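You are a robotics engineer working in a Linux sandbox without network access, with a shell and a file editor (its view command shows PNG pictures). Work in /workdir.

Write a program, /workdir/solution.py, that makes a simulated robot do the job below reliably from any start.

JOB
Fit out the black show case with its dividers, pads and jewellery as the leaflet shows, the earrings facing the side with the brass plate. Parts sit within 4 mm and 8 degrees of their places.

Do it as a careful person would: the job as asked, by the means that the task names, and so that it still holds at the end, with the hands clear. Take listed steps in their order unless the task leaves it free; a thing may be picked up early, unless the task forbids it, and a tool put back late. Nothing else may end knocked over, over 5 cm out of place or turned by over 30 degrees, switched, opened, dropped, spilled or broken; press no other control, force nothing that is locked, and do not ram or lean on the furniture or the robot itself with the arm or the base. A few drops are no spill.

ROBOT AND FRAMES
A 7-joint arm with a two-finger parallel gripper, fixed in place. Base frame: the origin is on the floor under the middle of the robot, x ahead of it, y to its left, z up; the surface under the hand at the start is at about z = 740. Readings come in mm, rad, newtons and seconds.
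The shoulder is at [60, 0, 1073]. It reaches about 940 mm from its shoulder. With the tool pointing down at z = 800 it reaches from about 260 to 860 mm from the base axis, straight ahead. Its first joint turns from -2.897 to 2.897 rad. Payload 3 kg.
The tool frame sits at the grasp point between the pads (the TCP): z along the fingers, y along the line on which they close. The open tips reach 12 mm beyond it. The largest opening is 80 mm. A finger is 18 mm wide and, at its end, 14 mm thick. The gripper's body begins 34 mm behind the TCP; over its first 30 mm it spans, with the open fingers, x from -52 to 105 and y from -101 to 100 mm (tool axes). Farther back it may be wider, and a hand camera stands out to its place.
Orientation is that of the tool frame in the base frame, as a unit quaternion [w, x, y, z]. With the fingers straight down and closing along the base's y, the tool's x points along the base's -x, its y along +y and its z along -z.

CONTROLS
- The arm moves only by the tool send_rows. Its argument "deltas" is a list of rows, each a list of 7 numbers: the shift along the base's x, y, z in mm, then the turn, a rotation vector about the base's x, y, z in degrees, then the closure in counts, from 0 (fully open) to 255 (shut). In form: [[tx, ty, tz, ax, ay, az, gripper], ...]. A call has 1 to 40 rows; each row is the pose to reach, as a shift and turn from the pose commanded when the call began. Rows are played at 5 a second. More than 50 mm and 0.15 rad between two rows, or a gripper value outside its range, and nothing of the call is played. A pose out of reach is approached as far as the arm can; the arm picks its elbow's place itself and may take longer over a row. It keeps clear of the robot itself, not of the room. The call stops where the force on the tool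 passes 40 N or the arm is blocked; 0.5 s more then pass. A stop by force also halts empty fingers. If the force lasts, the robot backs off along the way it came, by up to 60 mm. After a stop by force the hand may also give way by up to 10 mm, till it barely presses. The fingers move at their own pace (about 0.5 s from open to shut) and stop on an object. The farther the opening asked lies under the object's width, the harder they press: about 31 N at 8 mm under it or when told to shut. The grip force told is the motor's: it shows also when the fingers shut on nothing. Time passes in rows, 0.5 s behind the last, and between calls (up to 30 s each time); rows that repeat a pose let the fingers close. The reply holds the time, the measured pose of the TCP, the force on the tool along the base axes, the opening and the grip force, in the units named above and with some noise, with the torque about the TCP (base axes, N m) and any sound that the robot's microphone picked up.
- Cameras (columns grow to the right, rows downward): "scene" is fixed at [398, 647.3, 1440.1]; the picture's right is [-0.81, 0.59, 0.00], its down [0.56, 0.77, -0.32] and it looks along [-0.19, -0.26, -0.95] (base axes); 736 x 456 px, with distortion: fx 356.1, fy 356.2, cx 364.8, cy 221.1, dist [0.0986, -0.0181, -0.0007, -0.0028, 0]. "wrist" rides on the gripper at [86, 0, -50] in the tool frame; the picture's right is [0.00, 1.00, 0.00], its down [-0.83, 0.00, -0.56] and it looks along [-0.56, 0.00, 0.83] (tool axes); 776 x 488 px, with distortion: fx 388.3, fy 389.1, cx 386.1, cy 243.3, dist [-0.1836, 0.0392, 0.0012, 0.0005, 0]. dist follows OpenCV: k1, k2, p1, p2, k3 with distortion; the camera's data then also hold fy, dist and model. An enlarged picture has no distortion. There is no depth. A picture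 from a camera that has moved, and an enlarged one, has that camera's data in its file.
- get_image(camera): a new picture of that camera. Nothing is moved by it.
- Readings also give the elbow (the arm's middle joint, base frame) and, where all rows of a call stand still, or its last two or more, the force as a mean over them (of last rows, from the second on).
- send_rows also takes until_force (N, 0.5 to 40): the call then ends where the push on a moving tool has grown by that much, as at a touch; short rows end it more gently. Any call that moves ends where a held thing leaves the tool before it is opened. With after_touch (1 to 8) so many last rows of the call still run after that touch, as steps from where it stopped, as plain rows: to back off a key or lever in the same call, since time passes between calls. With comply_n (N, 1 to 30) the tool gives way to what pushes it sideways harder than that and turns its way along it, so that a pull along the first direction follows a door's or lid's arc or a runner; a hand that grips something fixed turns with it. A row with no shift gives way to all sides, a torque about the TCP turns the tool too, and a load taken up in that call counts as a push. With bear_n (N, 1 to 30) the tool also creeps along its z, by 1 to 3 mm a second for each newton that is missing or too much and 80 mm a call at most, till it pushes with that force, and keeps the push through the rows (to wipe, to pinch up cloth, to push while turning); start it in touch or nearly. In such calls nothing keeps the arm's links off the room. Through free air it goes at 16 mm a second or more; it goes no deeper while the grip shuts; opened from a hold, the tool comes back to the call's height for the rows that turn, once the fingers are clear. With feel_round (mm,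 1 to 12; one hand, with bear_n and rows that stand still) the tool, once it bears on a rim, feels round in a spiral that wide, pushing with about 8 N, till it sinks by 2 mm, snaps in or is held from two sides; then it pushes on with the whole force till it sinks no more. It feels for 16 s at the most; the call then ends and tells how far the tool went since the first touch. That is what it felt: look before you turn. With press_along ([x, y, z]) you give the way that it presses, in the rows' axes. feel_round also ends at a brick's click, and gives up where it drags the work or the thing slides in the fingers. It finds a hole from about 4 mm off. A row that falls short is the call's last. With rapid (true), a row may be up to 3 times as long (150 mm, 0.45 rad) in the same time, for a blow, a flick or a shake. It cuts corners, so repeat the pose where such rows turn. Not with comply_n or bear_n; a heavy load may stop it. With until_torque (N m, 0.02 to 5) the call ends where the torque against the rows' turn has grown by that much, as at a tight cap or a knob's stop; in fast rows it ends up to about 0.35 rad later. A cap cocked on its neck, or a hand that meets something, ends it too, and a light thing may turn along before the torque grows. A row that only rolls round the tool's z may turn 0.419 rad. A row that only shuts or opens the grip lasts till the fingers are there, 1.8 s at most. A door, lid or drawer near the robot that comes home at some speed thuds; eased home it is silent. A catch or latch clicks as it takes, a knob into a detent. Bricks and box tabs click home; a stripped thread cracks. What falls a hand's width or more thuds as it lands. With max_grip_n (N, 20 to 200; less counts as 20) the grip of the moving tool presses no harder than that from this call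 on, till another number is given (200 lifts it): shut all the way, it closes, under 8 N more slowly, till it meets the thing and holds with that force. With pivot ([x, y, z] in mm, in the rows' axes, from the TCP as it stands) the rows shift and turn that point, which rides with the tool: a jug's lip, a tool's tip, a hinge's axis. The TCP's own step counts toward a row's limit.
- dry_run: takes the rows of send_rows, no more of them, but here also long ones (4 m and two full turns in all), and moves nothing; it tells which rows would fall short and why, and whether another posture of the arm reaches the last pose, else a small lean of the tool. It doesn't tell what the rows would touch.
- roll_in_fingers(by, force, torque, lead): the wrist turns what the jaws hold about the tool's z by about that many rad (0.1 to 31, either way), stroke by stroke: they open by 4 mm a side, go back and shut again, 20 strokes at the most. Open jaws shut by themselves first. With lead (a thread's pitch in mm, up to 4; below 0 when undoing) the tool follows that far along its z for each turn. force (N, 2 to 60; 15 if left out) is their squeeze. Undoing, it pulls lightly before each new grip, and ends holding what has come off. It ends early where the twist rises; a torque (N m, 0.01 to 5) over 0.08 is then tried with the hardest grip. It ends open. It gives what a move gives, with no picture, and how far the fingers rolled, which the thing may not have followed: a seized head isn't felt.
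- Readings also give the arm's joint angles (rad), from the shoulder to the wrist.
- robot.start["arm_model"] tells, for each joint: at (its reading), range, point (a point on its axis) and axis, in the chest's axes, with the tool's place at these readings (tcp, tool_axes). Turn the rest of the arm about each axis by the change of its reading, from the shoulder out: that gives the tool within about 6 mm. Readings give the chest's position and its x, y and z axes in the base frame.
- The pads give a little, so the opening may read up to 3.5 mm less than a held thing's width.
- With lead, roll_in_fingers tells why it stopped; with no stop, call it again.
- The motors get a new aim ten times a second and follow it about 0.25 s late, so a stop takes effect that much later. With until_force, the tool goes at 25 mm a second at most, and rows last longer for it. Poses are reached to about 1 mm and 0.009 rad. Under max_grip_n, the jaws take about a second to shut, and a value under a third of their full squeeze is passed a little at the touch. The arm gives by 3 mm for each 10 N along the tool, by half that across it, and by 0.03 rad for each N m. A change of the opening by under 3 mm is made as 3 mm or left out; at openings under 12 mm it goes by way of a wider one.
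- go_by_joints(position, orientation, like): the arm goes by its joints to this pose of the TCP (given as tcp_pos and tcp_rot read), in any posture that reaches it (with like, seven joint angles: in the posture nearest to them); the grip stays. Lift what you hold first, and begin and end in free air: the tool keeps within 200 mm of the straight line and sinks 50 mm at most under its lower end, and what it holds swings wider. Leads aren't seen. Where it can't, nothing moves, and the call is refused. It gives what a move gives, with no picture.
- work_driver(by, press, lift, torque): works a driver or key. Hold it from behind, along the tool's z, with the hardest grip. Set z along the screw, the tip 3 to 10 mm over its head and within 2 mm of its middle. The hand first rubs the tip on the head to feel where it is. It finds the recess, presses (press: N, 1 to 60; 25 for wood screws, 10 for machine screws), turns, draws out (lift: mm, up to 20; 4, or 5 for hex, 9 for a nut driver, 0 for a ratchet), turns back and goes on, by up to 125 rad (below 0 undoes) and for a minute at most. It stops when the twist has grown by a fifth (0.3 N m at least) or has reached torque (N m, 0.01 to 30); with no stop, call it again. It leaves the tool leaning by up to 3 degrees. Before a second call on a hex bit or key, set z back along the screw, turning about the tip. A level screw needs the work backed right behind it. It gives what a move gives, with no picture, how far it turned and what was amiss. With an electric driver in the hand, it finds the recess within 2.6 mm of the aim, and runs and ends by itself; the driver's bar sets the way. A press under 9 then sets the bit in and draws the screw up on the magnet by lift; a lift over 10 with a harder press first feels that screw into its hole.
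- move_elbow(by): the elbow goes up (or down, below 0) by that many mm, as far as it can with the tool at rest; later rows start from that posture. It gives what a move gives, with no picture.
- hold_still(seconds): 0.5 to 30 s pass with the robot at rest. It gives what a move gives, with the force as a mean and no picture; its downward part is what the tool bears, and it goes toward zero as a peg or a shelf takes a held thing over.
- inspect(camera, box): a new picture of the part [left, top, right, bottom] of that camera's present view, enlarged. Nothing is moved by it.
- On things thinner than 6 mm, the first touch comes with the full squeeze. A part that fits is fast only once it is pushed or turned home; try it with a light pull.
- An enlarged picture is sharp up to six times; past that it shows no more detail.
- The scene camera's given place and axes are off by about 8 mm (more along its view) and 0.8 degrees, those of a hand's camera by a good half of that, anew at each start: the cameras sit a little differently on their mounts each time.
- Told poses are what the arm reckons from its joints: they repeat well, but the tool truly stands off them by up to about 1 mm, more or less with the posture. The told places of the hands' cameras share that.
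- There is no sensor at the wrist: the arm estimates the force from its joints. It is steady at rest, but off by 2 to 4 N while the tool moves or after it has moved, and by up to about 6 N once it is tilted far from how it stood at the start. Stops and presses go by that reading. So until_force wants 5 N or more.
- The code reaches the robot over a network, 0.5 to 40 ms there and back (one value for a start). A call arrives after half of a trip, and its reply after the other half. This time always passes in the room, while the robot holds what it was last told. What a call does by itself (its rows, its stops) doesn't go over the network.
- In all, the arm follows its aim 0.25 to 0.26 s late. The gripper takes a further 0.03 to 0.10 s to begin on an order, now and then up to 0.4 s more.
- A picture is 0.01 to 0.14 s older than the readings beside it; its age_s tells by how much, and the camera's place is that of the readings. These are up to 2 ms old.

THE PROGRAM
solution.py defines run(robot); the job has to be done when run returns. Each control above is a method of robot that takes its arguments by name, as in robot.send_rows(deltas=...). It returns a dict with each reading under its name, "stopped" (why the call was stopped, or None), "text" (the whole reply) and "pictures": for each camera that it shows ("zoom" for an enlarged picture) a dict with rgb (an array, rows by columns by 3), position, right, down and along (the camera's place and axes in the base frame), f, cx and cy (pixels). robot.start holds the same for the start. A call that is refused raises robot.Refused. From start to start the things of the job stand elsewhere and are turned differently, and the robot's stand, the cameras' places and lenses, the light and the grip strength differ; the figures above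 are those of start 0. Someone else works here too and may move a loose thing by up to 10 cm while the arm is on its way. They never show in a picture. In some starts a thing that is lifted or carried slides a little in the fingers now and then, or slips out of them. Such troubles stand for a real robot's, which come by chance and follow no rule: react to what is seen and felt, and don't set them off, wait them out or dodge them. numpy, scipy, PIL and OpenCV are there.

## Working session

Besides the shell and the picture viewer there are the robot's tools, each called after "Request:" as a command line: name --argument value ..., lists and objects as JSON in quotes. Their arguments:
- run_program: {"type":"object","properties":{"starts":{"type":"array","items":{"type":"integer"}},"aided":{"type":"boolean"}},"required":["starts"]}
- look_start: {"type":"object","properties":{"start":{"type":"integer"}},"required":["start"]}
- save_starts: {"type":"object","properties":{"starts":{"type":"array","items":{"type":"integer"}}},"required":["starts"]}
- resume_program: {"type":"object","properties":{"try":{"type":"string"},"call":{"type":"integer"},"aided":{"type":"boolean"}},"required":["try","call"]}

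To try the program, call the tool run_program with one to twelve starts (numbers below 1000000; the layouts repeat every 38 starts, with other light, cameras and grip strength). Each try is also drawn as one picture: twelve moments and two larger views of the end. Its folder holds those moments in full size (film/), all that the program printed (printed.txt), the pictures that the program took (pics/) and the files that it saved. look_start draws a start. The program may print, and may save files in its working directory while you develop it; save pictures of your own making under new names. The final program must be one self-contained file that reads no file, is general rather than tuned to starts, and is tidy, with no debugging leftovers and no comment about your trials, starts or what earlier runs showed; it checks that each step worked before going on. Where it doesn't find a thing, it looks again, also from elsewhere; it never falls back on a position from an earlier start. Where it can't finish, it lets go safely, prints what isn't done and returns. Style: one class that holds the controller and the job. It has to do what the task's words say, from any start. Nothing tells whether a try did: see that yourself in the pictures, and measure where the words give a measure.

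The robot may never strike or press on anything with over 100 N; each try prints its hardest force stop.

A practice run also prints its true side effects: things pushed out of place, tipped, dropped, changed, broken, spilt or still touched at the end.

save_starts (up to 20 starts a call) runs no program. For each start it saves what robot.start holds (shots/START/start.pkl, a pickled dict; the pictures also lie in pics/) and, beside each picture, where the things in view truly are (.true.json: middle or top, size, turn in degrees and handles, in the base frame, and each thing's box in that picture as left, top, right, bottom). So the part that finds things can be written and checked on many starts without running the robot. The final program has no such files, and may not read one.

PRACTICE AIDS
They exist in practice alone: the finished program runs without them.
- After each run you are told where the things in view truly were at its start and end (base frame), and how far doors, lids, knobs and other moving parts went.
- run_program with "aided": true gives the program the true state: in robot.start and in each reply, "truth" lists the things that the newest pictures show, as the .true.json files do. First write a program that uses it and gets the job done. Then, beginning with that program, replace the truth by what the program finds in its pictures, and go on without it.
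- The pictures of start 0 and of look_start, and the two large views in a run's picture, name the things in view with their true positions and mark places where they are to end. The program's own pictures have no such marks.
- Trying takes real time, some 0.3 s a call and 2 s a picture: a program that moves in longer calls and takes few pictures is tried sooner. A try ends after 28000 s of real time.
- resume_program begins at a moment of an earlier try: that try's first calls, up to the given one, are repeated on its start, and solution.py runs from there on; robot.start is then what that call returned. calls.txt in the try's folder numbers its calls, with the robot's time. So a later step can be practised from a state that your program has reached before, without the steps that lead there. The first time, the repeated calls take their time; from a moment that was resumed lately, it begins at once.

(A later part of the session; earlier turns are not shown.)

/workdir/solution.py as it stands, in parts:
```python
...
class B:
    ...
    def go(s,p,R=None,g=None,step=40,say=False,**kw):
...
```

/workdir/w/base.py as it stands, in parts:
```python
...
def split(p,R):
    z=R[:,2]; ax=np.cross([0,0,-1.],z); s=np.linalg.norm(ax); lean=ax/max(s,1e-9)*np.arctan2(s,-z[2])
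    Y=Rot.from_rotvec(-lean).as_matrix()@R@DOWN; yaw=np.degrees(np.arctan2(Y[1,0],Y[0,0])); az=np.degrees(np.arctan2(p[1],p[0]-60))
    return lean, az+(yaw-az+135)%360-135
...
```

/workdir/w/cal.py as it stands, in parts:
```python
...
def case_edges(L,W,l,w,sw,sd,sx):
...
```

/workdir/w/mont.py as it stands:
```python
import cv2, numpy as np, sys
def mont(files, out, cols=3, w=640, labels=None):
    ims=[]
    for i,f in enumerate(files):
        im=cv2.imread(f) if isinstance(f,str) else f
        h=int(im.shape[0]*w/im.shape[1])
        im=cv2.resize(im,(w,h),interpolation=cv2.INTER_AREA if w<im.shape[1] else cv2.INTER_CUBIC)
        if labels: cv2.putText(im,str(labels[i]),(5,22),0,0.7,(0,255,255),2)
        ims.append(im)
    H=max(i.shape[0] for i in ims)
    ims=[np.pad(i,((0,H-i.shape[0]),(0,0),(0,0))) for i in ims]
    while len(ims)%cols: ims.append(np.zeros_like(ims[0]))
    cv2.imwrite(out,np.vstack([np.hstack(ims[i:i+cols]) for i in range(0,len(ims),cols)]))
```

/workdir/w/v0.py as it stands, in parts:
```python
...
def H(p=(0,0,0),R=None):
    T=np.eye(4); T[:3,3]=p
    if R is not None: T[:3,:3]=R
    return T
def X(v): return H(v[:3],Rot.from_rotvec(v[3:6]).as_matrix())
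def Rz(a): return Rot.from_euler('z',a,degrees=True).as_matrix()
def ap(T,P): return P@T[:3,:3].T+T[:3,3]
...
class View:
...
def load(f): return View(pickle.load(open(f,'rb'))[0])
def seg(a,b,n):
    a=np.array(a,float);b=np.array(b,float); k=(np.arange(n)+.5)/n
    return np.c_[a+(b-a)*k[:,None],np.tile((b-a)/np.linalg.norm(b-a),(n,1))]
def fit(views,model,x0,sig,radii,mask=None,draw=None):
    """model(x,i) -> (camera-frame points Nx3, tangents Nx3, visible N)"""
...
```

View /workdir/w/m2.png

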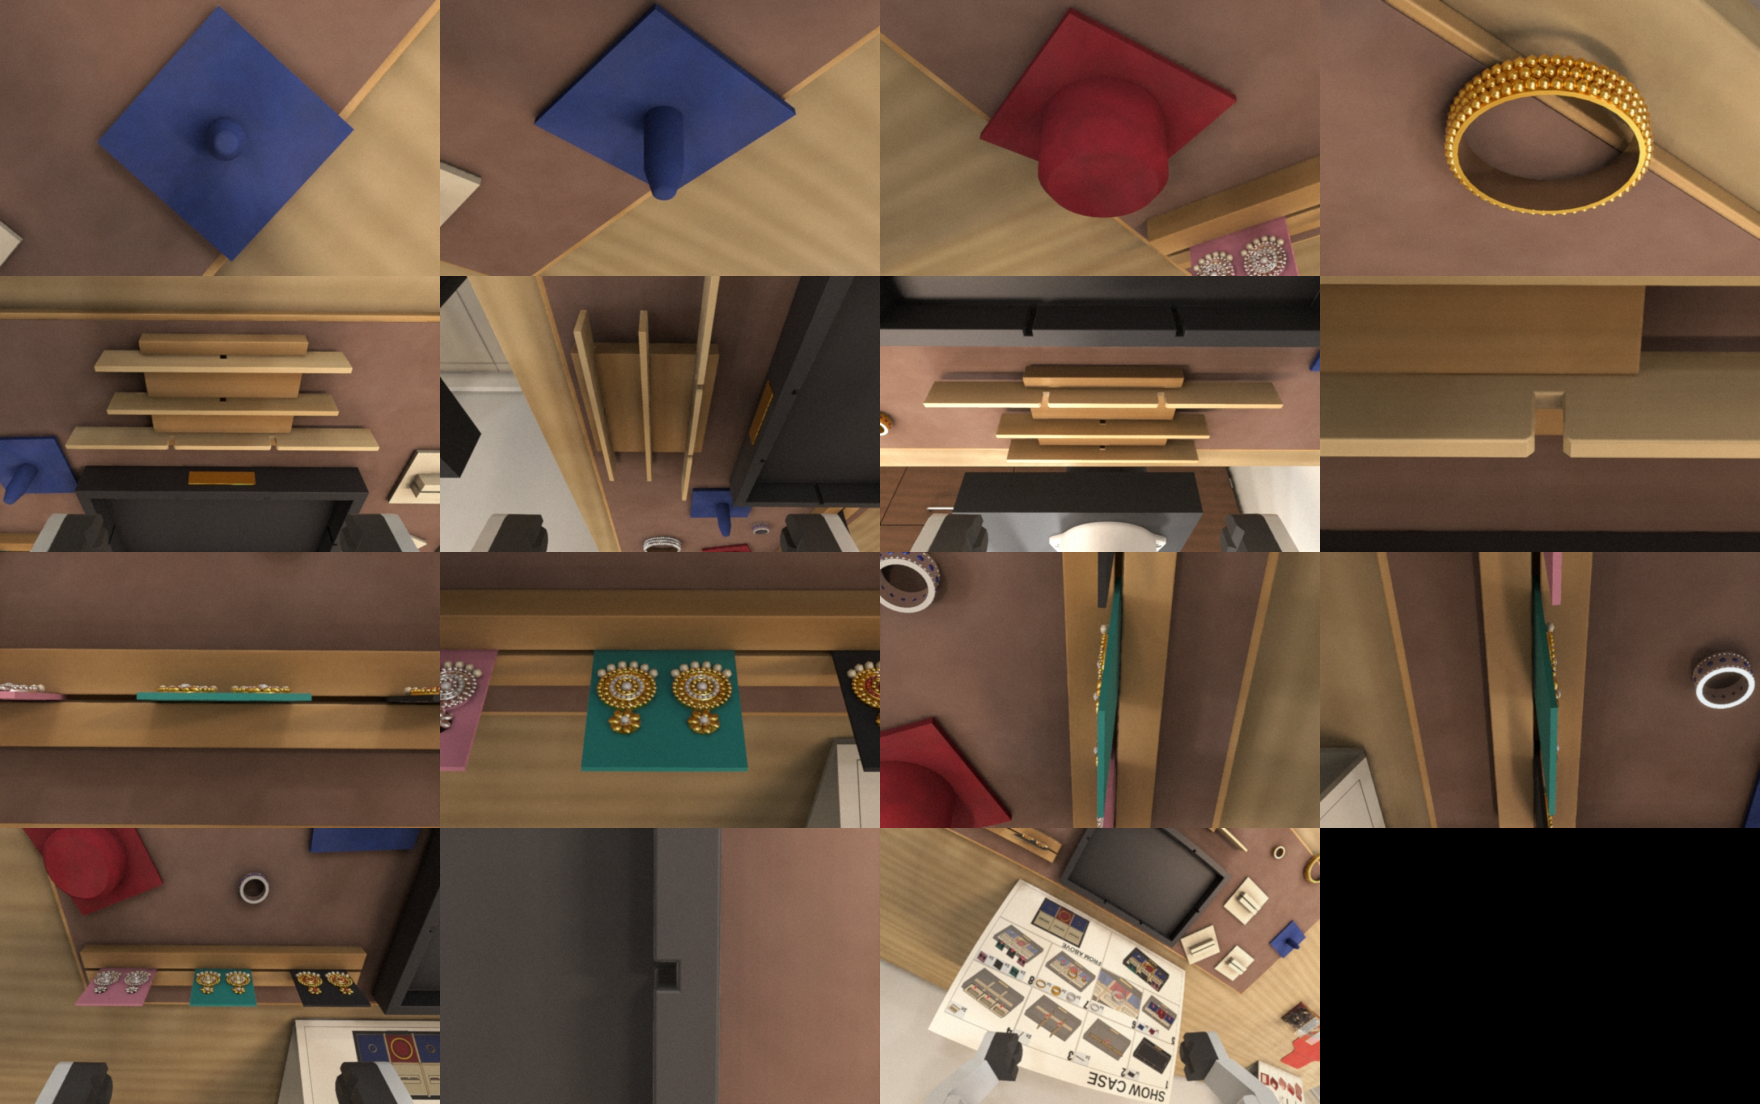

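```bash
cd /workdir/w; cat > geo.py <<'E'
import v0,sys,glob
from v0 import *
from cal import case_edges
np.set_printoptions(precision=2,suppress=True,linewidth=160)
D='../runs/009_start2/'
for n in 'case0 case1 case2 case3 case4 blue0 blue3 red1 gring1 rack0'.split():
    P,_,p,q=pickle.load(open(D+n+'.pkl','rb')); R=Rot.from_quat([*q[1:],q[0]]).as_matrix()
    print(n,R.T@(P['position']-p),1000*R.T@P['along'],1000*R.T@P['right'])
views=[load(D+f'case{i}.pkl') for i in range(6)]
def model(x,i):
    E,N=case_edges(*x[12:19]); Tc=H((558,7,779),Rz(-90))@X(x[6:12])@X(x[19+6*i:25+6*i])
    M=np.linalg.inv(views[i].T@X(x[:6]))@Tc; P=ap(M,E[:,:3])
    return P,E[:,3:]@M[:3,:3].T,((N@M[:3,:3].T)*P).sum(1)<0
mask=lambda u:~((u[:,1]>345)&(np.abs(u[:,0]-388)>125))
x0=np.r_[np.zeros(12),128.6,88.7,117.7,77.8,2.3,4,39.9,np.zeros(36)]
sig=np.r_[4,4,4,.01,.01,.01,2,2,2,.003,.003,.02,[1e-2]*7,np.tile([1e-3]*3+[1e-6]*3,6)]
x,sd,rms=fit(views,model,x0,sig,[16,10,6,4],mask)
sig[12:19]=1; sig[19:]=np.tile([.15]*3+[3e-4]*3,6); x0[:12]=x[:12]
x,sd,rms=fit(views,model,x0,sig,[5,3,2,2],mask)
print(x[:3],np.degrees(x[3:6]),x[6:9],np.degrees(x[9:12]),x[12:19],rms)
np.save('mount2.npy',X(x[:6]))
E
python3 geo.py
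cat > geo2.py <<'E'
from v0 import *
np.set_printoptions(precision=2,suppress=True,linewidth=160)
D='../runs/009_start2/'; MT=np.load('mount2.npy')
def box(lo,hi,n=10,bottom=True,m=.1):
    lo=np.array(lo,float);hi=np.array(hi,float);E=[];N=[]
    for a in range(3):
        b,c=[k for k in range(3) if k!=a]
        for sb in (0,1):
            for sc in (0,1):
                if c==2 and sc==0 and not bottom: continue
                p=lo.copy();p[b]=(lo,hi)[sb][b];p[c]=(lo,hi)[sc][c];q=p.copy();q[a]=hi[a]
                n1=np.eye(3)[b]*(2*sb-1);n2=np.eye(3)[c]*(2*sc-1); k=n if a<2 else 3
                E.append(np.c_[seg(p+(q-p)*m,q-(q-p)*m,k),np.tile(np.r_[n1,n2],(k,1))])
    return np.vstack(E)
def circ(r,z,n1=(1,0),n2=(0,1),n=40):
    a=np.arange(n)*2*np.pi/n;c,s=np.cos(a),np.sin(a);o=np.ones(n)
    return np.c_[r*c,r*s,z*o,-s,c,0*o,n1[0]*c,n1[0]*s,n1[1]*o,n2[0]*c,n2[0]*s,n2[1]*o]
def sil(r0,z0,r1,z1,eye,n=6):
    E=[];d=np.hypot(*eye[:2]);k=(r1-r0)/(z1-z0);a0=np.arctan2(eye[1],eye[0]);da=np.arccos(np.clip((r0+k*(eye[2]-z0))/d,-1,1))
    for s in (1,-1):
        a=a0+s*da;u=np.array([np.cos(a),np.sin(a),0]);e=seg(u*r0+[0,0,z0],u*r1+[0,0,z1],n);v=(eye-e[:,:3])*(1 if .1<da<3 else -1)
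        E.append(np.c_[e,v,v])
    return np.vstack(E)
def run(name,files,T0,shape,d0,radii=(30,16,8,4,3),ds=1.5):
    views=[load(D+f+'.pkl') for f in files]; nd=len(d0)
    def model(x,i):
        M=np.linalg.inv(views[i].T@MT)@T0@X(x[:6])@X(np.r_[x[6+nd+3*i:9+nd+3*i],0,0,0]); eye=np.linalg.inv(M)[:3,3]
        E=shape(x[6:6+nd],eye); v=eye-E[:,:3]; v/=np.linalg.norm(v,axis=1)[:,None]
        return ap(M,E[:,:3]),E[:,3:6]@M[:3,:3].T,((E[:,6:9]*v).sum(1)>.1)|((E[:,9:12]*v).sum(1)>.1)
    x0=np.r_[np.zeros(6),d0,np.zeros(3*len(views))]; sig=np.r_[2,2,2,.003,.003,.03,[1e-3]*nd,[.15]*3*len(views)]
    x,sd,rms=fit(views,model,x0,sig,radii[:2]); x0[:6]=x[:6]; sig[6:6+nd]=ds
    x,sd,rms=fit(views,model,x0,sig,list(radii[1:])+[3,3],draw='o_'+name)
    print(name,(T0@X(x[:6]))[:3,3],np.degrees(x[3:6]),'dims',x[6:6+nd],'sd',sd[6:6+nd],rms)
F=lambda n,k=4:[n+str(i) for i in range(k)]
if __name__=='__main__':
  plate=lambda h,t:box((-h,-h,-t),(h,h,0),14)
  run('cream',F('cream'),H((483,219,752),Rz(-91)),lambda d,e:np.vstack([plate(d[0],d[1]),box((-d[2],d[3],0),(d[2],d[4],d[5]),bottom=False),box((-d[2],-d[4],0),(d[2],-d[3],d[5]),bottom=False)]),[37.4,3,26,1.5,9.5,16])
  run('blue',F('blue'),H((480,393,752),Rz(177)),lambda d,e:np.vstack([plate(d[0],d[1]),sil(d[2],2,d[2],27,e),sil(d[2]+(d[4]-d[2])*(31-d[3])/(d[5]-d[3]),31,d[4],d[5],e),circ(d[4],d[5])]),[37.4,3,7,29,4,39])
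  run('red',F('red'),H((509,-369,752),Rz(21)),lambda d,e:np.vstack([plate(d[0],d[1]),sil(d[2],2,d[2],27,e),circ(d[2],d[3],(1,0),(.7,.7)),circ(d[4],d[5],(.7,.7))]),[37.4,3,24,30,19,35])
  ring=lambda d,e:np.vstack([circ(d[0],0),circ(d[1],0,(-1,0)),sil(d[0],-d[2]+1,d[0],-1,e),circ(d[0],-d[2],(1,0),(1,0))])
  run('gring',F('gring'),H((372,199,758)),ring,[10.5,8.3,9])
  run('gban',F('gban'),H((335,302,761)),lambda d,e:np.vstack([circ(d[0],0),circ(d[1],0,(-1,0)),sil(d[3],-10,d[3],-2,e),circ(d[1],-d[2],(-1,0),(-1,0))]),[28,26,12,30],(12,6,4,3))
  run('sban',F('sban'),H((395,-322,761)),lambda d,e:np.vstack([circ(d[0],0),circ(d[1],0,(-1,0)),sil(d[3],-10,d[3],-2,e),circ(d[1],-d[2],(-1,0),(-1,0))]),[28,26,12,30],(12,6,4,3))
  def div(d,e):
      E=box((-d[0],-d[1],-d[2]),(d[0],d[1],0),30); return E[(E[:,2]>-1)|(np.abs(E[:,0])>55)]
  run('long',F('rack',5),H((418,8,776),Rz(-90.4)),div,[121.5,2,22],(5,4,3))
  run('short',F('rack',5),H((383,8,776),Rz(-90.4)),div,[81.5,2,22],(5,4,3))
  def rack(d,e):
      E=box((-d[0],-d[1],-d[2]),(d[0],d[1],0),20); return E
  run('rack',F('rack',5),H((383,8,761),Rz(-90.4)),rack,[50,47,12],(10,8,4,3),3)
  run('crack',['crack0','crack1']+F('card'),H((606,-273,763),Rz(-90.4)),lambda d,e:np.vstack([box((-d[0],d[3],-d[2]),(d[0],d[1],0),40,bottom=False),box((-d[0],-d[1],-d[2]),(d[0],-d[3],0),40)]),[123,16,14,1.5],(12,10,6,4),3)
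  def card(d,e):
      E=box((-d[0],-d[1],-50),(d[0],d[1],0),12,bottom=False); return E
  run('card',F('card'),H((600.5,-273,817),Rz(-90.4)@Rot.from_euler('x',5,degrees=True).as_matrix()),card,[25,1],(20,10,6,4))
E
python3 geo2.py
```

```text
case0 [ 87.4   -0.38 -50.19] [-562.69   -2.5   826.66] [  -1.46 1000.01    1.98]
case1 [ 87.16   1.1  -50.53] [-562.      1.7   827.16] [   1.04 1000.     -1.24]
case2 [ 85.33  -0.91 -50.9 ] [-562.68   -2.78  826.67] [  -1.39 1000.      2.39]
case3 [ 85.44   1.01 -50.72] [-563.24    0.26  826.29] [  -0.24 1000.03   -0.43]
case4 [ 86.95  -0.87 -50.92] [-561.37   -1.5   827.55] [  -0.93 1000.01    1.3 ]
blue0 [ 87.42   0.34 -49.96] [-561.1    -1.35  827.7 ] [  -0.85 1000.04    1.04]
blue3 [ 86.39   1.18 -50.8 ] [-562.11    1.99  827.13] [   0.72 1000.01   -1.84]
red1 [ 86.57  -1.29 -50.76] [-562.68   -1.34  826.68] [   0.35 1000.04    1.83]
gring1 [ 87.5    0.07 -51.1 ] [-560.54   -0.89  828.  ] [  -1.35 1000.02    0.12]
rack0 [ 87.25  -0.8  -50.07] [-562.47   -1.1   826.81] [  -0.64 1000.      0.9 ]
[ 0.36 -1.09 -3.19] [-0.18 -0.37  0.43] [ 0.84 -0.98  0.19] [-0.03 -0.   -0.75] [128.58  88.74 117.74  77.81   2.28   3.94  39.89] [(0.35, 250, 293), (0.5, 295, 336), (0.34, 311, 336), (0.31, 267, 312), (0.24, 312, 320), (0.36, 278, 320)]
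cream [482.4  217.71 754.6 ] [ 0.13 -0.1  -0.04] dims [37.31  3.47 26.9   1.38  9.92 13.64] sd [0.02 0.04 0.02 0.01 0.02 0.03] [(0.2, 129, 136), (0.41, 158, 191), (0.34, 164, 191), (0.43, 157, 191)]
blue [478.29 391.9  754.52] [-0.03 -0.09 -0.15] dims [37.23  3.35  7.61 25.51  4.07 36.11] sd [0.02 0.05 0.03 0.37 0.02 0.05] [(0.44, 73, 108), (0.35, 137, 157), (0.31, 110, 154), (0.44, 129, 155)]
red [ 507.99 -369.57  754.38] [-0.03 -0.02 -0.47] dims [37.23  3.36 23.9  27.76 19.91 32.88] sd [0.02 0.04 0.03 0.07 0.02 0.04] [(0.37, 105, 136), (0.3, 111, 170), (0.31, 122, 172), (0.33, 126, 172)]
gring [370.76 198.61 760.23] [ 1.95 -1.58 -0.95] dims [10.43  8.3   8.96] sd [0.01 0.01 0.04] [(0.64, 40, 80), (0.72, 25, 109), (0.6, 47, 109), (0.68, 29, 110)]
gban [334.72 301.86 760.81] [-0.37  1.09 -0.09] dims [27.9  26.1  11.9  29.79] sd [0.02 0.02 0.04 0.04] [(0.76, 58, 103), (0.65, 73, 112), (0.68, 65, 113), (0.6, 69, 112)]
sban [ 395.03 -322.25  760.93] [-1.52  0.7   0.02] dims [28.1  26.08 12.   29.83] sd [0.02 0.02 0.05 0.05] [(0.76, 34, 104), (0.73, 61, 112), (0.7, 56, 112), (0.79, 50, 112)]
long [417.36   7.   776.34] [ 0.14 -0.1  -0.35] dims [121.2    2.04  21.47] sd [0.07 0.01 0.1 ] [(0.18, 136, 138), (0.24, 137, 138), (0.17, 94, 96), (0.18, 90, 90), (0.33, 131, 138)]
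short [382.42   7.41 776.25] [ 0.02 -0.09 -0.34] dims [81.34  2.02 21.39] sd [0.04 0.01 0.06] [(0.14, 120, 120), (0.14, 129, 130), (0.14, 155, 156), (0.19, 145, 156), (0.23, 127, 130)]
rack [382.44  11.75 761.21] [ 0.38 -0.14 -0.37] dims [50.6  46.91 11.14] sd [0.07 0.03 0.08] [(0.18, 56, 80), (0.26, 72, 106), (0.31, 78, 106), (0.28, 75, 106), (0.31, 42, 106)]
crack [ 605.57 -274.43  763.3 ] [ 0.11  0.07 -0.31] dims [124.67  18.    13.07   1.46] sd [0.11 0.02 0.04 0.01] [(0.29, 343, 372), (0.37, 210, 240), (0.47, 108, 128), (0.31, 125, 155), (0.6, 90, 112), (0.47, 93, 112)]
card [ 600.1  -274.1   817.18] [ 0.47 -0.01 -0.38] dims [24.96  1.01] sd [0.02 0.01] [(0.57, 45, 48), (0.24, 54, 54), (0.45, 45, 54), (0.18, 54, 54)]
```

```bash
cd /workdir/w; cat > geo3.py <<'E'
from v0 import *
from cal import case_edges
np.set_printoptions(precision=2,suppress=True,linewidth=160)
D='../runs/009_start2/'
a=np.arcsin(.5623); M0=H((86.3,0,-50.6),np.array([[0,1,0],[-np.cos(a),0,-np.sin(a)],[-np.sin(a),0,np.cos(a)]]).T)
for mode in ('cam','tcp','mix'):
    views=[]
    for i in range(6):
        P,_,p,q=pickle.load(open(D+f'case{i}.pkl','rb')); v=View(P); R=Rot.from_quat([*q[1:],q[0]]).as_matrix()
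        if mode=='tcp': v.T=H(p,R)@M0
        if mode=='mix': v.T=H(p,v.T[:3,:3]@M0[:3,:3].T)@M0
        views.append(v)
    def model(x,i):
        E,N=case_edges(*x[12:19]); Tc=H((558,7,779),Rz(-90))@X(x[6:12])
        M=np.linalg.inv(views[i].T@X(x[:6]))@Tc; P=ap(M,E[:,:3])
        return P,E[:,3:]@M[:3,:3].T,((N@M[:3,:3].T)*P).sum(1)<0
    mask=lambda u:~((u[:,1]>345)&(np.abs(u[:,0]-388)>125))
    x0=np.r_[np.zeros(12),128.6,88.7,117.7,77.8,2.3,4,39.9]
    sig=np.r_[4,4,4,.01,.01,.01,2,2,2,.003,.003,.02,[1e-2]*7]
    x,sd,rms=fit(views,model,x0,sig,[16,10,6,4],mask)
    sig[12:19]=1; x0[:12]=x[:12]
    x,sd,rms=fit(views,model,x0,sig,[5,3,3,3],mask)
    print(mode,x[:3],np.degrees(x[3:6]),x[6:9],np.degrees(x[9:12]),x[12:19],rms)
E
python3 geo3.py; python3 -c "
from mont import *
d='../runs/009_start2/'
mont([cv2.imread(d+'cream1.png')[40:300,150:600],cv2.imread(d+'cream2.png')[40:300,150:600],cv2.convertScaleAbs(cv2.imread(d+'slot0.png')[180:340,280:557],alpha=2.5),cv2.imread('../runs/007_start2/fing242.png')[330:488,250:526]],'m2.png',cols=2,w=700)
"
```

```text
cam [ 0.8  -0.99 -3.74] [-0.18 -0.46  0.6 ] [ 0.84 -1.    0.42] [-0.05 -0.02 -0.94] [128.76  88.85 117.86  77.92   2.28   3.93  39.96] [(0.4, 248, 293), (0.52, 295, 336), (0.37, 311, 336), (0.32, 267, 312), (0.26, 312, 320), (0.42, 279, 320)]
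tcp [ 1.24 -1.3  -3.69] [-0.19 -0.56  0.53] [-0.23  0.46 -0.52] [ 0.07  0.01 -0.91] [129.21  89.14 118.25  78.18   2.26   3.91  40.06] [(0.59, 253, 293), (0.62, 296, 336), (0.36, 312, 336), (0.38, 267, 312), (0.25, 312, 320), (0.4, 277, 320)]
mix [ 0.1  -1.18 -2.94] [-0.17 -0.29  0.23] [-0.03  0.14 -0.46] [-0.05 -0.04 -0.53] [128.77  88.83 117.87  77.93   2.27   3.91  39.95] [(0.36, 249, 293), (0.54, 295, 336), (0.37, 311, 336), (0.35, 267, 312), (0.25, 312, 320), (0.37, 278, 320)]
```

View /workdir/w/m2.png

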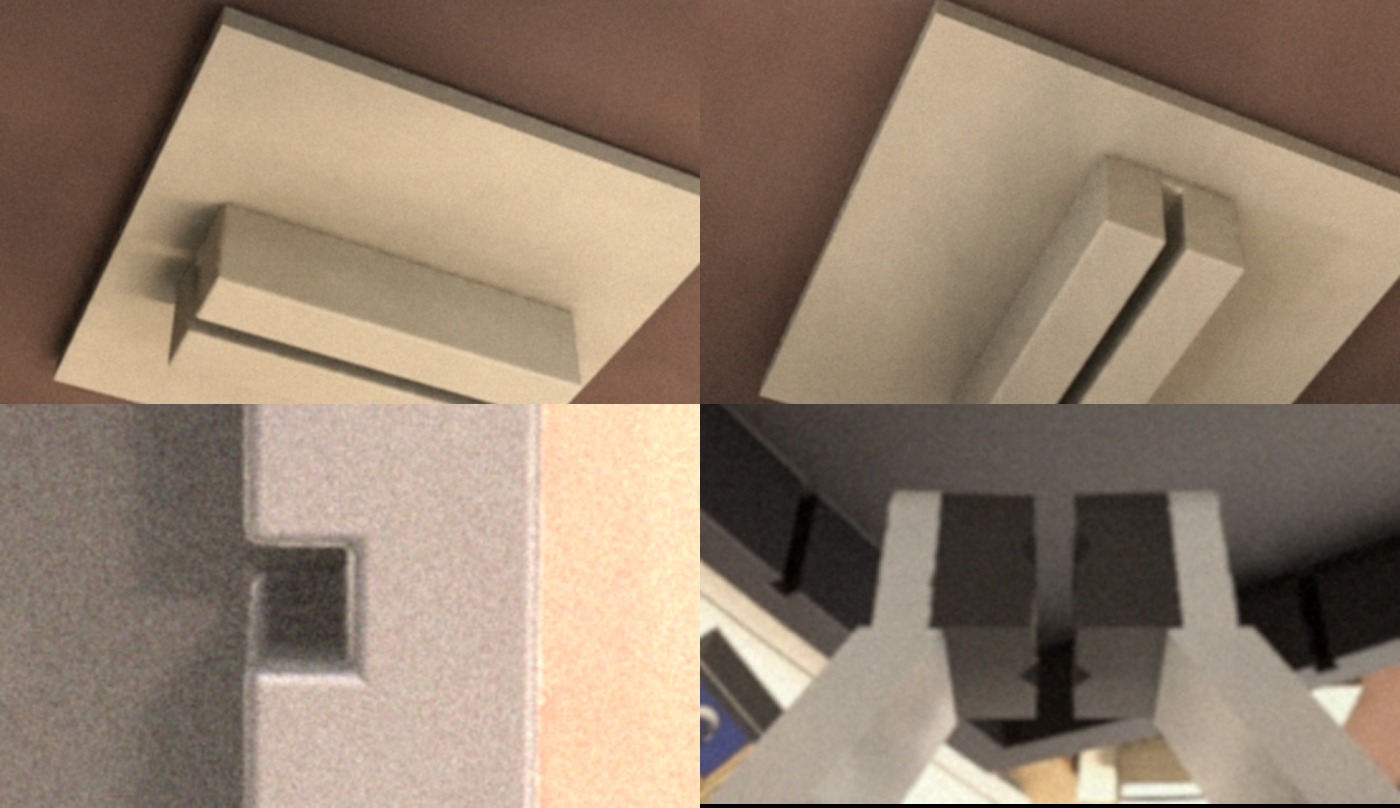

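```bash
mkdir -p /workdir/src; cd /workdir/src; cat > a_geometry.py <<'E'
"""Fits out the black show case with dividers, pads and jewellery as its leaflet shows.

The parts are found with the hand camera, first by colour and outline and then by fitting the
edges of their shapes. A held part and its place are measured in one picture just before the
part goes in. Lengths are in mm and angles in rad; a pose is a 4 x 4 matrix.
"""
from itertools import product
from types import SimpleNamespace

import cv2
import numpy as np
from scipy.ndimage import gaussian_filter1d
from scipy.spatial.transform import Rotation

DEG = np.pi / 180
UP = np.array([0.0, 0.0, 1.0])
TOOL_DOWN = np.diag([-1.0, 1.0, -1.0])


# ---------------------------------------------------------------- poses

def turn(vector):
    return Rotation.from_rotvec(vector).as_matrix()


def turn_vector(matrix):
    return Rotation.from_matrix(matrix[:3, :3]).as_rotvec()


def pose_of(position=(0, 0, 0), axes=np.eye(3)):
    pose = np.eye(4)
    pose[:3, :3], pose[:3, 3] = axes, position
    return pose


def flat(x, y, z, yaw=0.0):
    return pose_of((x, y, z), turn(UP * yaw))


def twist(six):
    return pose_of(six[:3], turn(six[3:6]))


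def inverse(pose):
    return pose_of(-pose[:3, :3].T @ pose[:3, 3], pose[:3, :3].T)


def carry(pose, points):
    return np.asarray(points, float) @ pose[:3, :3].T + pose[:3, 3]


def shifted(pose, shift):
    return pose_of(pose[:3, 3] + shift, pose[:3, :3])


def heading(vector):
    return np.arctan2(vector[1], vector[0])


def tilt_of(pose):
    return np.arccos(np.clip(pose[2, 2], -1, 1))


def unit(vectors):
    return vectors / (np.linalg.norm(vectors, axis=-1, keepdims=True) + 1e-12)


def swing(start, end):
    """The rotation vector of the shortest turn from one direction to another."""
    axis = np.cross(start, end)
    return unit(axis) * np.arctan2(np.linalg.norm(axis), np.dot(start, end))


def tool_axes(yaw, lean=0.0):
    """Fingers down with the camera looking towards yaw; a lean swings the tips that way."""
    return turn(UP * yaw) @ turn([0, -lean, 0]) @ TOOL_DOWN


# ---------------------------------------------------------------- shapes
# A solid is a row [normal, offset] for each of its faces. An edge sample is a row of its
# point, its tangent and the normals of the two faces that meet there.

def box(low, high):
    return np.c_[np.vstack([np.eye(3), -np.eye(3)]), np.r_[high, -np.array(low, float)]]


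def prism(radius, bottom, top):
    angles = np.arange(12) * np.pi / 6
    walls = np.c_[np.cos(angles), np.sin(angles), np.zeros(12), np.full(12, radius)]
    return np.vstack([walls, [0, 0, 1, top], [0, 0, -1, -bottom]])


def line(start, end, normal, other, spacing=4.0):
    start, end = np.array(start, float), np.array(end, float)
    count = max(2, round(np.linalg.norm(end - start) / spacing))
    steps = (np.arange(count)[:, None] + 0.5) / count
    return np.c_[start + (end - start) * steps,
                 np.tile(np.r_[unit(end - start), normal, other], (count, 1))]


def box_edges(low, high, spacing=4.0, foot=True):
    corners, edges = np.array([low, high], float), []
    for along, first, second in product(range(3), (0, 1), (0, 1)):
        a, b = [axis for axis in range(3) if axis != along]
        if b == 2 and second == 0 and not foot:
            continue
        start, end = corners[0].copy(), corners[1].copy()
        start[a] = end[a] = corners[first, a]
        start[b] = end[b] = corners[second, b]
        trim = (end - start) * 0.08 if end[along] - start[along] < 12 else unit(end - start)
        edges.append(line(start + trim, end - trim, np.eye(3)[a] * (2 * first - 1),
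                          np.eye(3)[b] * (2 * second - 1), spacing))
    return np.vstack(edges)


def circle(radius, z, normal, other, count=36):
    """Normals are given as (outward, upward)."""
    angles = np.arange(count) * 2 * np.pi / count
    out = np.c_[np.cos(angles), np.sin(angles), np.zeros(count)]
    return np.c_[out * radius + UP * z, np.cross(UP, out),
                 out * normal[0] + UP * normal[1], out * other[0] + UP * other[1]]


def cone_outline(cone, eye):
    """The two lines along which a cone (radius, z, radius, z) is seen to end."""
    r0, z0, r1, z1 = cone
    reach = (r0 + (r1 - r0) * (eye[2] - z0) / (z1 - z0)) / max(np.hypot(*eye[:2]), 1e-6)
    edges = [np.zeros((0, 12))]
    for side in (1, -1) if abs(reach) < 0.9 else ():
        angle = heading(eye) + side * np.arccos(reach)
        out = np.array([np.cos(angle), np.sin(angle), 0])
        edges.append(line(out * r0 + UP * z0, out * r1 + UP * z1, unit(eye), unit(eye), 2.5))
    return np.vstack(edges)


def shape(kind, half, height, solids, edges, cones=(), turns=1, hollow=False):
    """The origin is under the middle of the foot; turns counts the yaws that look alike."""
    return SimpleNamespace(kind=kind, half=np.array(half, float), height=height, solids=solids,
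                           edges=np.vstack(edges), cones=cones, turns=turns, hollow=hollow)


def case_shape():
    (x, y), (a, b), top = CASE_OUTER, CASE_INNER, CASE_HEIGHT
    solids, edges = [box((-x, -y, 0), (x, y, CASE_FLOOR))], []
    slots = [(s * a, 0, (s, 0, 0)) for s in (1, -1)]
    slots += [(q * PITCH / 2, s * b, (0, s, 0)) for s, q in product((1, -1), repeat=2)]
    for s in (1, -1):
        solids += [box((min(s * a, s * x), -y, 0), (max(s * a, s * x), y, top)),
                   box((-x, min(s * b, s * y), 0), (x, max(s * b, s * y), top))]
        edges += [line((3 - x, s * y, top), (x - 3, s * y, top), UP, UP),
                  line((s * x, 3 - y, top), (s * x, y - 3, top), UP, UP)]
        for u, v in ((3 - a, -45), (-35, 35), (45, a - 3)):
            edges.append(line((u, s * b, top), (v, s * b, top), (0, -s, 0), (0, -s, 0)))
        for u, v in ((3 - b, -5), (5, b - 3)):
            edges.append(line((s * a, u, top), (s * a, v, top), (-s, 0, 0), (-s, 0, 0)))
    for u, v, out in slots:
        mouth, out = np.array([u, v, top]), np.array(out, float)
        side = np.cross(UP, out)
        edges.append(line(mouth + 3.9 * out - side, mouth + 3.9 * out + side, UP, UP))
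        edges += [line(mouth + s * side + out, mouth + s * side + 3 * out, UP, UP)
                  for s in (2.3, -2.3)]
    return shape("case", CASE_OUTER, top, solids, edges, turns=2)


def divider_shape(kind, half, notches):
    low, high = (-half, -2, 0), (half, 2, DIVIDER_HEIGHT)
    edges = box_edges(low, high, 3.0)
    edges = edges[(edges[:, 2] > 1) | (np.abs(edges[:, 0]) > 54)]
    for x in notches:
        edges = edges[np.abs(edges[:, 0] - x) > 4.5]
    ends = [line((s * half, -1.2, high[2]), (s * half, 1.2, high[2]), UP, (s, 0, 0), 0.4)
            for s in (1, -1)]
    return shape(kind, (half, 2), DIVIDER_HEIGHT, [box(low, high)], [edges, *ends], turns=2)


def pad_shape(kind, height, solids, edges, cones=(), turns=4):
    low, high = (-PAD_HALF, -PAD_HALF, 2.0), (PAD_HALF, PAD_HALF, PAD_TOP)
    return shape(kind, (PAD_HALF, PAD_HALF), height, [box(low, high), *solids],
                 [box_edges(low, high, 3.0), *edges], cones, turns)


def cream_shape():
    bars = [((-27, a, PAD_TOP), (27, b, 19)) for a, b in ((1.42, 9.95), (-9.95, -1.42))]
    return pad_shape("cream", 19, [box(*bar) for bar in bars],
                     [box_edges(*bar, 3.0, foot=False) for bar in bars], turns=2)


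def band_shape(kind, inner, lip, outer, height):
    edges = [circle(lip, height, (0, 1), (0, 1)), circle(inner, height, (0, 1), (0, 1)),
             circle(lip, 0, (0, -1), (1, -0.3) if lip == outer else (0, -1)),
             circle(inner, 0, (0, -1), (0, -1))]
    return shape(kind, (outer, outer), height, [prism(outer, 0, height)], edges,
                 [(outer, 1.5, outer, height - 1.5)], turns=0, hollow=True)


def slab_shape(kind, half_x, half_y, height, spacing=4.0, foot=False):
    low, high = (-half_x, -half_y, 0), (half_x, half_y, height)
    return shape(kind, (half_x, half_y), height, [box(low, high)],
                 [box_edges(low, high, spacing, foot)], turns=2)


def card_holder_shape():
    bars = [((-124.8, a, 0), (124.8, b, 14)) for a, b in ((1.5, 18), (-18, -1.5))]
    return shape("card holder", (124.8, 18), 14, [box(*bar) for bar in bars],
                 [box_edges(*bar, foot=False) for bar in bars], turns=2)


CASE_OUTER, CASE_INNER, CASE_HEIGHT, CASE_FLOOR = (128.85, 88.85), (117.95, 77.95), 30.0, 5.0
PITCH, DIVIDER_HEIGHT, PAD_HALF, PAD_TOP = 80.0, 22.0, 37.33, 5.4
TABLE_Z, BOARD_HEIGHT = 740.0, 9.0

CASE = case_shape()
LONG = divider_shape("long", 121.35, (-PITCH / 2, PITCH / 2))
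SHORT = divider_shape("short", 81.4, ())
CREAM = cream_shape()
BLUE = pad_shape("blue", 41.5, [prism(7.6, PAD_TOP, 31), prism(5.5, 31, 41.5)],
                 [circle(4.05, 41.5, (0, 1), (0, 1), 10)], [(7.6, 8, 7.6, 30), (7.25, 32, 4.4, 40.5)])
RED = pad_shape("red", 38.3, [prism(23.9, PAD_TOP, 33.2), prism(21, 33.2, 38.3)],
                [circle(23.9, 33.2, (0.7, 0.7), (1, 0)), circle(19.9, 38.3, (0, 1), (0, 1))],
                [(23.9, 8, 23.9, 32)])
RING = band_shape("ring", 8.3, 10.45, 10.45, 9.0)
BANGLE = band_shape("bangle", 26.1, 28.0, 29.8, 12.0)
CARD = slab_shape("card", 25, 1, 64, 3.0, foot=True)
DIVIDER_HOLDER = slab_shape("divider holder", 50.5, 49, 12)
CARD_HOLDER = card_holder_shape()


def placed(solid, pose, grow=0.0):
    normals = solid[:, :3] @ pose[:3, :3].T
    return np.c_[normals, solid[:, 3] + normals @ pose[:3, 3] + grow]


def gap(points, solids):
    """How far the points stay outside of all the solids; below zero where one is inside."""
    return min(((points @ s[:, :3].T - s[:, 3]).max(1).min() for s in solids), default=np.inf)


def hidden(eye, points, solids):
    """Which points have one of the solids between them and the eye."""
    rays, covered = points - eye, np.zeros(len(points), bool)
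    for solid in solids:
        rate = rays @ solid[:, :3].T + 1e-9
        at = (solid[:, 3] - solid[:, :3] @ eye) / rate
        enter = np.where(rate < 0, at, 0).max(1)
        covered |= (enter < np.where(rate > 0, at, 1).min(1)) & (enter < 1)
    return covered


# ---------------------------------------------------------------- the hand, in the tool's axes

def finger_boxes(opening):
    boxes = []
    for x, thick, back, front in ((9, 14.5, -9, 12), (10, 22, -22, -9), (12, 30, -36, -22)):
        near, far = opening / 2, opening / 2 + thick
        boxes += [((-x, near, back), (x, far, front)), ((-x, -far, back), (x, -near, front))]
    return boxes


def skin(low, high, spacing):
    """Points all over the outside of a box."""
    grid = np.meshgrid(*[np.linspace(a, b, int((b - a) / spacing) + 2) for a, b in zip(low, high)])
    points = np.stack(grid, -1).reshape(-1, 3)
    return points[((points == low) | (points == high)).any(1)]


HAND_BODY = np.vstack([skin((-52, -101, -110), (52, 101, -34), 12),
                       skin((52, -45, -110), (105, 45, -34), 12),
                       skin((-70, -70, -280), (70, 70, -110), 35)])
E
cat > b_vision.py <<'E'


# ---------------------------------------------------------------- pictures and edge fits

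def project(view, points):
    """Pixels of points given in the camera's axes."""
    depth = np.maximum(points[..., 2], 1)
    x, y = points[..., 0] / depth, points[..., 1] / depth
    k1, k2, p1, p2, k3 = view.dist
    r = np.minimum(x * x + y * y, 3)
    gain = 1 + r * (k1 + r * (k2 + r * k3))
    return np.stack([x * gain + 2 * p1 * x * y + p2 * (r + 2 * x * x),
                     y * gain + p1 * (r + 2 * y * y) + 2 * p2 * x * y], -1) * view.focal + view.centre


def sample(image, pixels, kind=cv2.INTER_LINEAR):
    pixels = pixels.astype(np.float32)
    return cv2.remap(image, pixels[..., 0], pixels[..., 1], kind, borderMode=cv2.BORDER_REPLICATE)


def in_sight(view, points, blockers=(), border=4):
    """Which points of the base frame lie in the picture with nothing in front of them."""
    local = carry(inverse(view.camera), points)
    pixels, size = project(view, local), np.array(view.image.shape[1::-1])
    seen = (local[:, 2] > 15) & ((pixels > border) & (pixels < size - border)).all(1)
    seen[seen] = ~hidden(view.camera[:3, 3], points[seen], [*view.fingers, *blockers])
    return seen


def visible_edges(view, form, pose, blockers):
    eye = carry(inverse(pose), view.camera[:3, 3])
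    edges = np.vstack([form.edges, *[cone_outline(cone, eye) for cone in form.cones]])
    towards = unit(eye - edges[:, :3])
    facing = np.maximum((edges[:, 6:9] * towards).sum(1), (edges[:, 9:] * towards).sum(1))
    edges = edges[(facing > 0.12) & (np.abs((edges[:, 3:6] * towards).sum(1)) < 0.96)]
    own = [] if form.hollow else [placed(solid, pose, -0.5) for solid in form.solids]
    return edges[in_sight(view, carry(pose, edges[:, :3]), [*own, *blockers])]


def find_edges(view, to_camera, edges, reach):
    """Seeks a step in colour up to reach pixels across each sample: where, which way, how clear."""
    pixels = project(view, carry(to_camera, edges[:, :3]))
    along = unit(project(view, carry(to_camera, edges[:, :3] + 0.1 * edges[:, 3:6])) - pixels)
    across = np.c_[-along[:, 1], along[:, 0]]
    offsets = np.arange(-reach - 3, reach + 3.1, 0.5)
    rays = pixels[:, None] + across[:, None] * offsets[:, None]
    profile = np.mean([sample(view.image, rays + k * along[:, None], cv2.INTER_CUBIC)
                       for k in (-2, -1, 0, 1, 2)], 0)
    slope = 2 * gaussian_filter1d(profile, 1.6, axis=1, order=1)
    size = np.linalg.norm(slope, axis=2)
    contrast = np.linalg.norm(slope / (gaussian_filter1d(profile, 3, axis=1) + 0.06), axis=2)
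    peaks = (size[:, 1:-1] > size[:, :-2]) & (size[:, 1:-1] >= size[:, 2:])
    merit = peaks * (np.abs(offsets[1:-1]) <= reach) * np.minimum(contrast[:, 1:-1], 0.25)
    merit *= np.exp(-(offsets[1:-1] / reach) ** 2)
    rows, best = np.arange(len(edges)), merit.argmax(1) + 1
    before, at, after = size[rows, best - 1], size[rows, best], size[rows, best + 1]
    offset = offsets[best] + np.clip(0.25 * (before - after) / (before - 2 * at + after - 1e-9), -1, 1)
    clear = np.clip((contrast[rows, best] - 0.03) / 0.08, 0, 1) * (merit.max(1) > 0)
    return pixels + across * offset[:, None], across, clear


def fit_edges(views, samples, model, spread, reaches):
    """Finds the numbers x, expected within spread of zero, that lay the samples on the edges seen.

    model(x) gives the shape's pose in each view's camera, samples(x) its visible samples there.
    Returns x and the share of the samples that lie on an edge.
    """
    spread, x, support = np.array(spread, float), np.zeros(len(spread)), 0.0
    for reach in reaches:
        sets = samples(x)
        if sum(len(edges) for edges in sets) < 12:
            return x, 0.0
        found = [find_edges(view, to_camera, edges, reach) if len(edges) else None
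                 for view, to_camera, edges in zip(views, model(x), sets)]

        def misses(numbers):
            return np.concatenate([((project(view, carry(to_camera, edges[:, :3])) - hit[0]) * hit[1]).sum(1)
                                   for view, to_camera, edges, hit in zip(views, model(numbers), sets, found)
                                   if hit])

        clear, miss = np.concatenate([hit[2] for hit in found if hit]), misses(x)
        slopes = np.array([(misses(x + nudge) - miss) * 1e3 for nudge in np.diag(spread) * 1e-3]).T
        step = np.zeros(len(x))
        for _ in range(6):
            weight = clear / (1 + ((miss + slopes @ step) / (0.3 * reach)) ** 2) ** 2 * 4 / reach
            step = -np.linalg.solve(slopes.T @ (slopes * weight[:, None]) + np.eye(len(x)),
                                    slopes.T @ (weight * miss) + x / spread)
        x = x + step * spread
        support = np.mean(clear * np.exp(-((miss + slopes @ step) / 1.2) ** 2))
    return x, support


def fit_pose(views, form, pose, spread, reaches, blockers=(), pivot=None):
    """Fits a shape near a pose; spread holds for shifts along and turns about the pivot's axes."""
    pivot = pose @ flat(0, 0, form.height / 2) if pivot is None else pivot
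    rest, eyes = inverse(pivot) @ pose, [inverse(view.camera) for view in views]

    def moved(x):
        return pivot @ twist(x) @ rest

    x, support = fit_edges(views, lambda x: [visible_edges(v, form, moved(x), blockers) for v in views],
                           lambda x: [eye @ moved(x) for eye in eyes], spread, reaches)
    return moved(x), support


def plan_view(view, frame, half, step):
    """The picture as seen from straight above on the frame's plane, and where it is known."""
    u, v = np.meshgrid(*[np.arange(-h, h + step / 2, step) for h in half])
    points = carry(frame, np.stack([u, v, 0 * u], -1))
    known = in_sight(view, points[::3, ::3].reshape(-1, 3)).reshape(u[::3, ::3].shape)
    known = np.repeat(np.repeat(known, 3, 0), 3, 1)[:u.shape[0], :u.shape[1]]
    smooth = cv2.GaussianBlur(view.image, (0, 0), 0.7)
    return SimpleNamespace(colours=sample(smooth, project(view, carry(inverse(view.camera), points))),
                           known=known, frame=frame, half=np.array(half, float), step=step)


def rectangles(plan, values, half, band, yaws, count):
    """The best places for a rectangle whose values exceed those along each of its four sides."""
    rows, columns = values.shape
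    side = int(np.hypot(rows, columns)) | 1
    layers = np.dstack([values * plan.known, plan.known]).astype(np.float32)
    a, b, w = (max(1, round(length / plan.step - 0.5)) for length in (*half, band / 2))
    best, best_yaw = np.full(values.shape, -9, np.float32), np.zeros(values.shape)
    for yaw in yaws:
        warp = cv2.getRotationMatrix2D(((columns - 1) / 2, (rows - 1) / 2), yaw / DEG, 1)
        warp[:, 2] += ((side - columns) / 2, (side - rows) / 2)
        turned = cv2.warpAffine(layers, warp, (side, side))

        def mean(p, q, least, default):
            total = cv2.blur(turned, (2 * p + 1, 2 * q + 1))
            return np.where(total[..., 1] > least, total[..., 0] / (total[..., 1] + 1e-6), default)

        inside = mean(a, b, 0.6, -9)
        ends, sides = mean(w, b, 0.3, 0.5 * inside), mean(a, w, 0.3, 0.5 * inside)
        around = [np.roll(ends, s * (a + w + 1), 1) for s in (1, -1)]
        around += [np.roll(sides, s * (b + w + 1), 0) for s in (1, -1)]
        score = inside - 0.5 * (np.max(around, 0) + np.mean(around, 0))
        score = cv2.warpAffine(np.where(inside > -9, score, -9).astype(np.float32), warp, (columns, rows),
                               flags=cv2.WARP_INVERSE_MAP | cv2.INTER_NEAREST)
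        best_yaw[score > best] = yaw
        best = np.maximum(best, score)
    return peaks(plan, best, best_yaw, half, count)


def peaks(plan, score, yaws, half, count):
    """The highest scores with their poses, each clear of the outlines of those before it."""
    found = []
    for _ in range(count):
        row, column = np.unravel_index(score.argmax(), score.shape)
        x, y = np.array([column, row]) * plan.step - plan.half
        found.append((float(score[row, column]), plan.frame @ flat(x, y, 0, yaws[row, column])))
        size = (2 * np.array(half) + 16) / plan.step
        outline = cv2.boxPoints(((float(column), float(row)), tuple(size), yaws[row, column] / DEG))
        cv2.fillConvexPoly(score, outline.astype(np.int32), -9)
    return found
E
cat > c_arm.py <<'E'


# ---------------------------------------------------------------- the controller and the job

class ShowCaseFitter:
    """Moves the arm, keeps track of the things on the table and does the job."""

    def __init__(self, robot):
        self.robot = robot
        self.grip = 0
        self.things = []
        self.held = None
        self.note(robot.start)
        self.aim = self.tool
        picture = robot.start["pictures"]["wrist"]
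        self.told_mount = inverse(self.tool) @ pose_of(picture["position"], self.camera_axes(picture))
        self.mount = self.told_mount
        model = robot.start["arm_model"]
        self.shoulder = np.add(robot.start["chest position"], model["point"][1])
        low, high = model["range"][6]
        self.yaw_range = (-high + 0.1, -low - 0.1)

    # ------------------------------------------------------------ readings

    def note(self, reply):
        w, x, y, z = reply["tcp_rot"]
        self.tool = pose_of(reply["tcp_pos"], Rotation.from_quat([x, y, z, w]).as_matrix())
        self.force = np.array(reply["force"], float)
        self.opening = reply["grip_width"]
        self.stopped = reply["stopped"]

    def rest(self):
        self.note(self.robot.hold_still(seconds=0.5))

    @staticmethod
    def camera_axes(picture):
        axes = np.array([picture["right"], picture["down"], picture["along"]]).T
        return Rotation.from_matrix(axes).as_matrix()

    def look(self, zoom=None):
        """A picture of the hand camera, or of a box in it, with the arm at rest."""
        self.rest()
        if zoom is None:
            picture = self.robot.get_image(camera="wrist")["pictures"]["wrist"]
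        else:
            picture = self.robot.inspect(camera="wrist", box=zoom)["pictures"]["zoom"]
        # The camera's axes are told more finely than the tool's.
        tool = pose_of(self.tool[:3, 3], self.camera_axes(picture) @ self.told_mount[:3, :3].T)
        return SimpleNamespace(
            image=picture["rgb"].astype(np.float32) / 255, tool=tool, camera=tool @ self.mount,
            focal=np.array([picture["f"], picture.get("fy", picture["f"])]),
            centre=np.array([picture["cx"], picture["cy"]]), dist=picture.get("dist", np.zeros(5)),
            fingers=[placed(box(*corners), tool, 1.5) for corners in finger_boxes(self.opening)])

    # ------------------------------------------------------------ reach and clearance

    def lean_and_yaw(self, pose):
        """Splits the tool's turn; the yaw is unwrapped the way the last joint can go."""
        lean = swing(-UP, pose[:3, 2])
        middle = heading(pose[:3, 3] - self.shoulder) + np.mean(self.yaw_range)
        yaw = heading((turn(-lean) @ pose[:3, :3] @ TOOL_DOWN)[:, 0])
        return lean, middle + (yaw - middle + np.pi) % (2 * np.pi) - np.pi

    def stretch(self, pose):
        """The distance from the shoulder to the wrist."""
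        arm = pose[:3, 3] - 207 * pose[:3, 2] - self.shoulder
        along = arm @ pose[:3, 2]
        return np.hypot(np.linalg.norm(arm - along * pose[:3, 2]) - 88, along)

    def in_reach(self, pose):
        yaw = self.lean_and_yaw(pose)[1] - heading(pose[:3, 3] - self.shoulder)
        return 235 < self.stretch(pose) < 708 and self.yaw_range[0] < yaw < self.yaw_range[1]

    def solids(self, without=(), grow=0.0):
        return [placed(solid, thing.pose, grow) for thing in self.things
                if thing.pose is not None and thing is not self.held
                and not any(thing is other for other in without) for solid in thing.form.solids]

    # ------------------------------------------------------------ motion

    def between(self, start, end, step=45.0):
        """Poses along a straight line, as far apart as two rows may be."""
        (lean0, yaw0), (lean1, yaw1) = self.lean_and_yaw(start), self.lean_and_yaw(end)
        shift = end[:3, 3] - start[:3, 3]
        count = np.ceil(max(np.linalg.norm(shift) / step, 1,
                            (np.linalg.norm(lean1 - lean0) + abs(yaw1 - yaw0)) / 0.14))
        return [pose_of(start[:3, 3] + k * shift,
                        turn(lean0 + k * (lean1 - lean0)) @ tool_axes(yaw0 + k * (yaw1 - yaw0)))
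                for k in np.arange(1, count + 1) / count]

    def rows(self, poses):
        return [[*map(float, pose[:3, 3] - self.aim[:3, 3]),
                 *map(float, turn_vector(pose[:3, :3] @ self.aim[:3, :3].T) / DEG), self.grip]
                for pose in poses]

    def follow(self, poses, **options):
        """Plays the poses as rows and tells whether the arm got to the last one."""
        for first in range(0, len(poses), 40):
            part = poses[first:first + 40]
            reply = self.robot.send_rows(deltas=self.rows(part), **options)
            self.note(reply)
            self.aim = part[-1]
            if self.stopped or "out of reach" in reply["text"]:
                self.aim = self.tool
                return False
        return True

    def move(self, pose, step=45.0, **options):
        return self.follow(self.between(self.aim, pose, step), **options)

    def camera_pose(self, target, distance, yaw, slant):
        """The tool's pose that has the camera look at a point, slant off the vertical."""
        axes = tool_axes(yaw, slant - np.arccos(self.mount[2, 2]))
        return pose_of(target - axes @ carry(self.mount, (0, -0.08 * distance, distance)), axes)
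E
cat > ../w/collect.py <<'E'

import pickle
def run(robot):
    s=ShowCaseFitter(robot); out={'start_truth':robot.start['truth'],'mount':s.mount}; V=out['views']={}
    def shot(name,pose,zoom=None):
        if pose is not None:
            z=max(pose[2,3],s.aim[2,3],900); ok=s.move(shifted(s.aim,UP*(z-s.aim[2,3]))) and s.move(shifted(pose,UP*(z-pose[2,3]))) and s.move(pose)
            if not ok: print('short',name)
        v=s.look(zoom); v.image=(v.image*255+.5).astype(np.uint8); V[name]=v
    def first(ps):
        for p in ps:
            if s.in_reach(p): return p
        print('none')
    az=np.clip(heading(s.tool[:3,3]),-.2,.8)
    shot('sweep',s.camera_pose(np.array([560*np.cos(az),560*np.sin(az),770]),470,az,25*DEG))
    T=robot.start['truth']; c=[t for t in T if 'case' in t['name']][0]; yaw=c['yaw']*DEG
    if np.cos(yaw+np.pi/2-heading(c['centre']))<0: yaw+=np.pi
    C=flat(*c['centre'][:2],749,yaw); f=yaw+np.pi/2
    for i,x in enumerate((-290,290,0)):
        shot('survey%d'%i,first(s.camera_pose(carry(C,(x,-50,0)),380,f,a*DEG) for a in range(20,50,4)))
    shot('leaflet',first(s.camera_pose(carry(C,(0,170,60)),440,f,a*DEG) for a in range(44,70,4)))
    shot('zoom',None,[266,150,506,300])
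    top=carry(C,(0,0,30))
    shot('cal0',first(s.camera_pose(top,250,f,a*DEG) for a in range(45,70,4)))
    shot('cal1',first(s.camera_pose(top,250,f+b*DEG,a*DEG) for b in (-90,-75,-60) for a in (25,34)))
    shot('cal2',first(s.camera_pose(top,250,f+b*DEG,a*DEG) for b in (90,75) for a in (25,34)))
    shot('cal3',first(s.camera_pose(top,250,f+b*DEG,a*DEG) for b in (170,150) for a in (15,5,0)))
    for t in T:
        if ('ring' in t['name'] and 'card' not in t['name']) or (t['tilt']>0 and 'card' not in t['name']):
            p=np.array(t['centre']); az=heading(p-s.shoulder); n='%s@%d'%(t['name'],p[0])
            shot(n+'a',first(s.camera_pose(p,200,az+b*DEG,a*DEG) for b in (0,90) for a in (25,34,45,55)))
            shot(n+'b',first(s.camera_pose(p,170,az+b*DEG,a*DEG) for b in (80,60,30) for a in (25,34,45,55)))
    pickle.dump(out,open('data.pkl','wb'))
E
cd /workdir; cat src/a_geometry.py src/b_vision.py src/c_arm.py w/collect.py > solution.py; python3 -c "import solution"; df -h . | tail -1
```

```text
/dev/vda        252G  2.1G   80G   3% /
```

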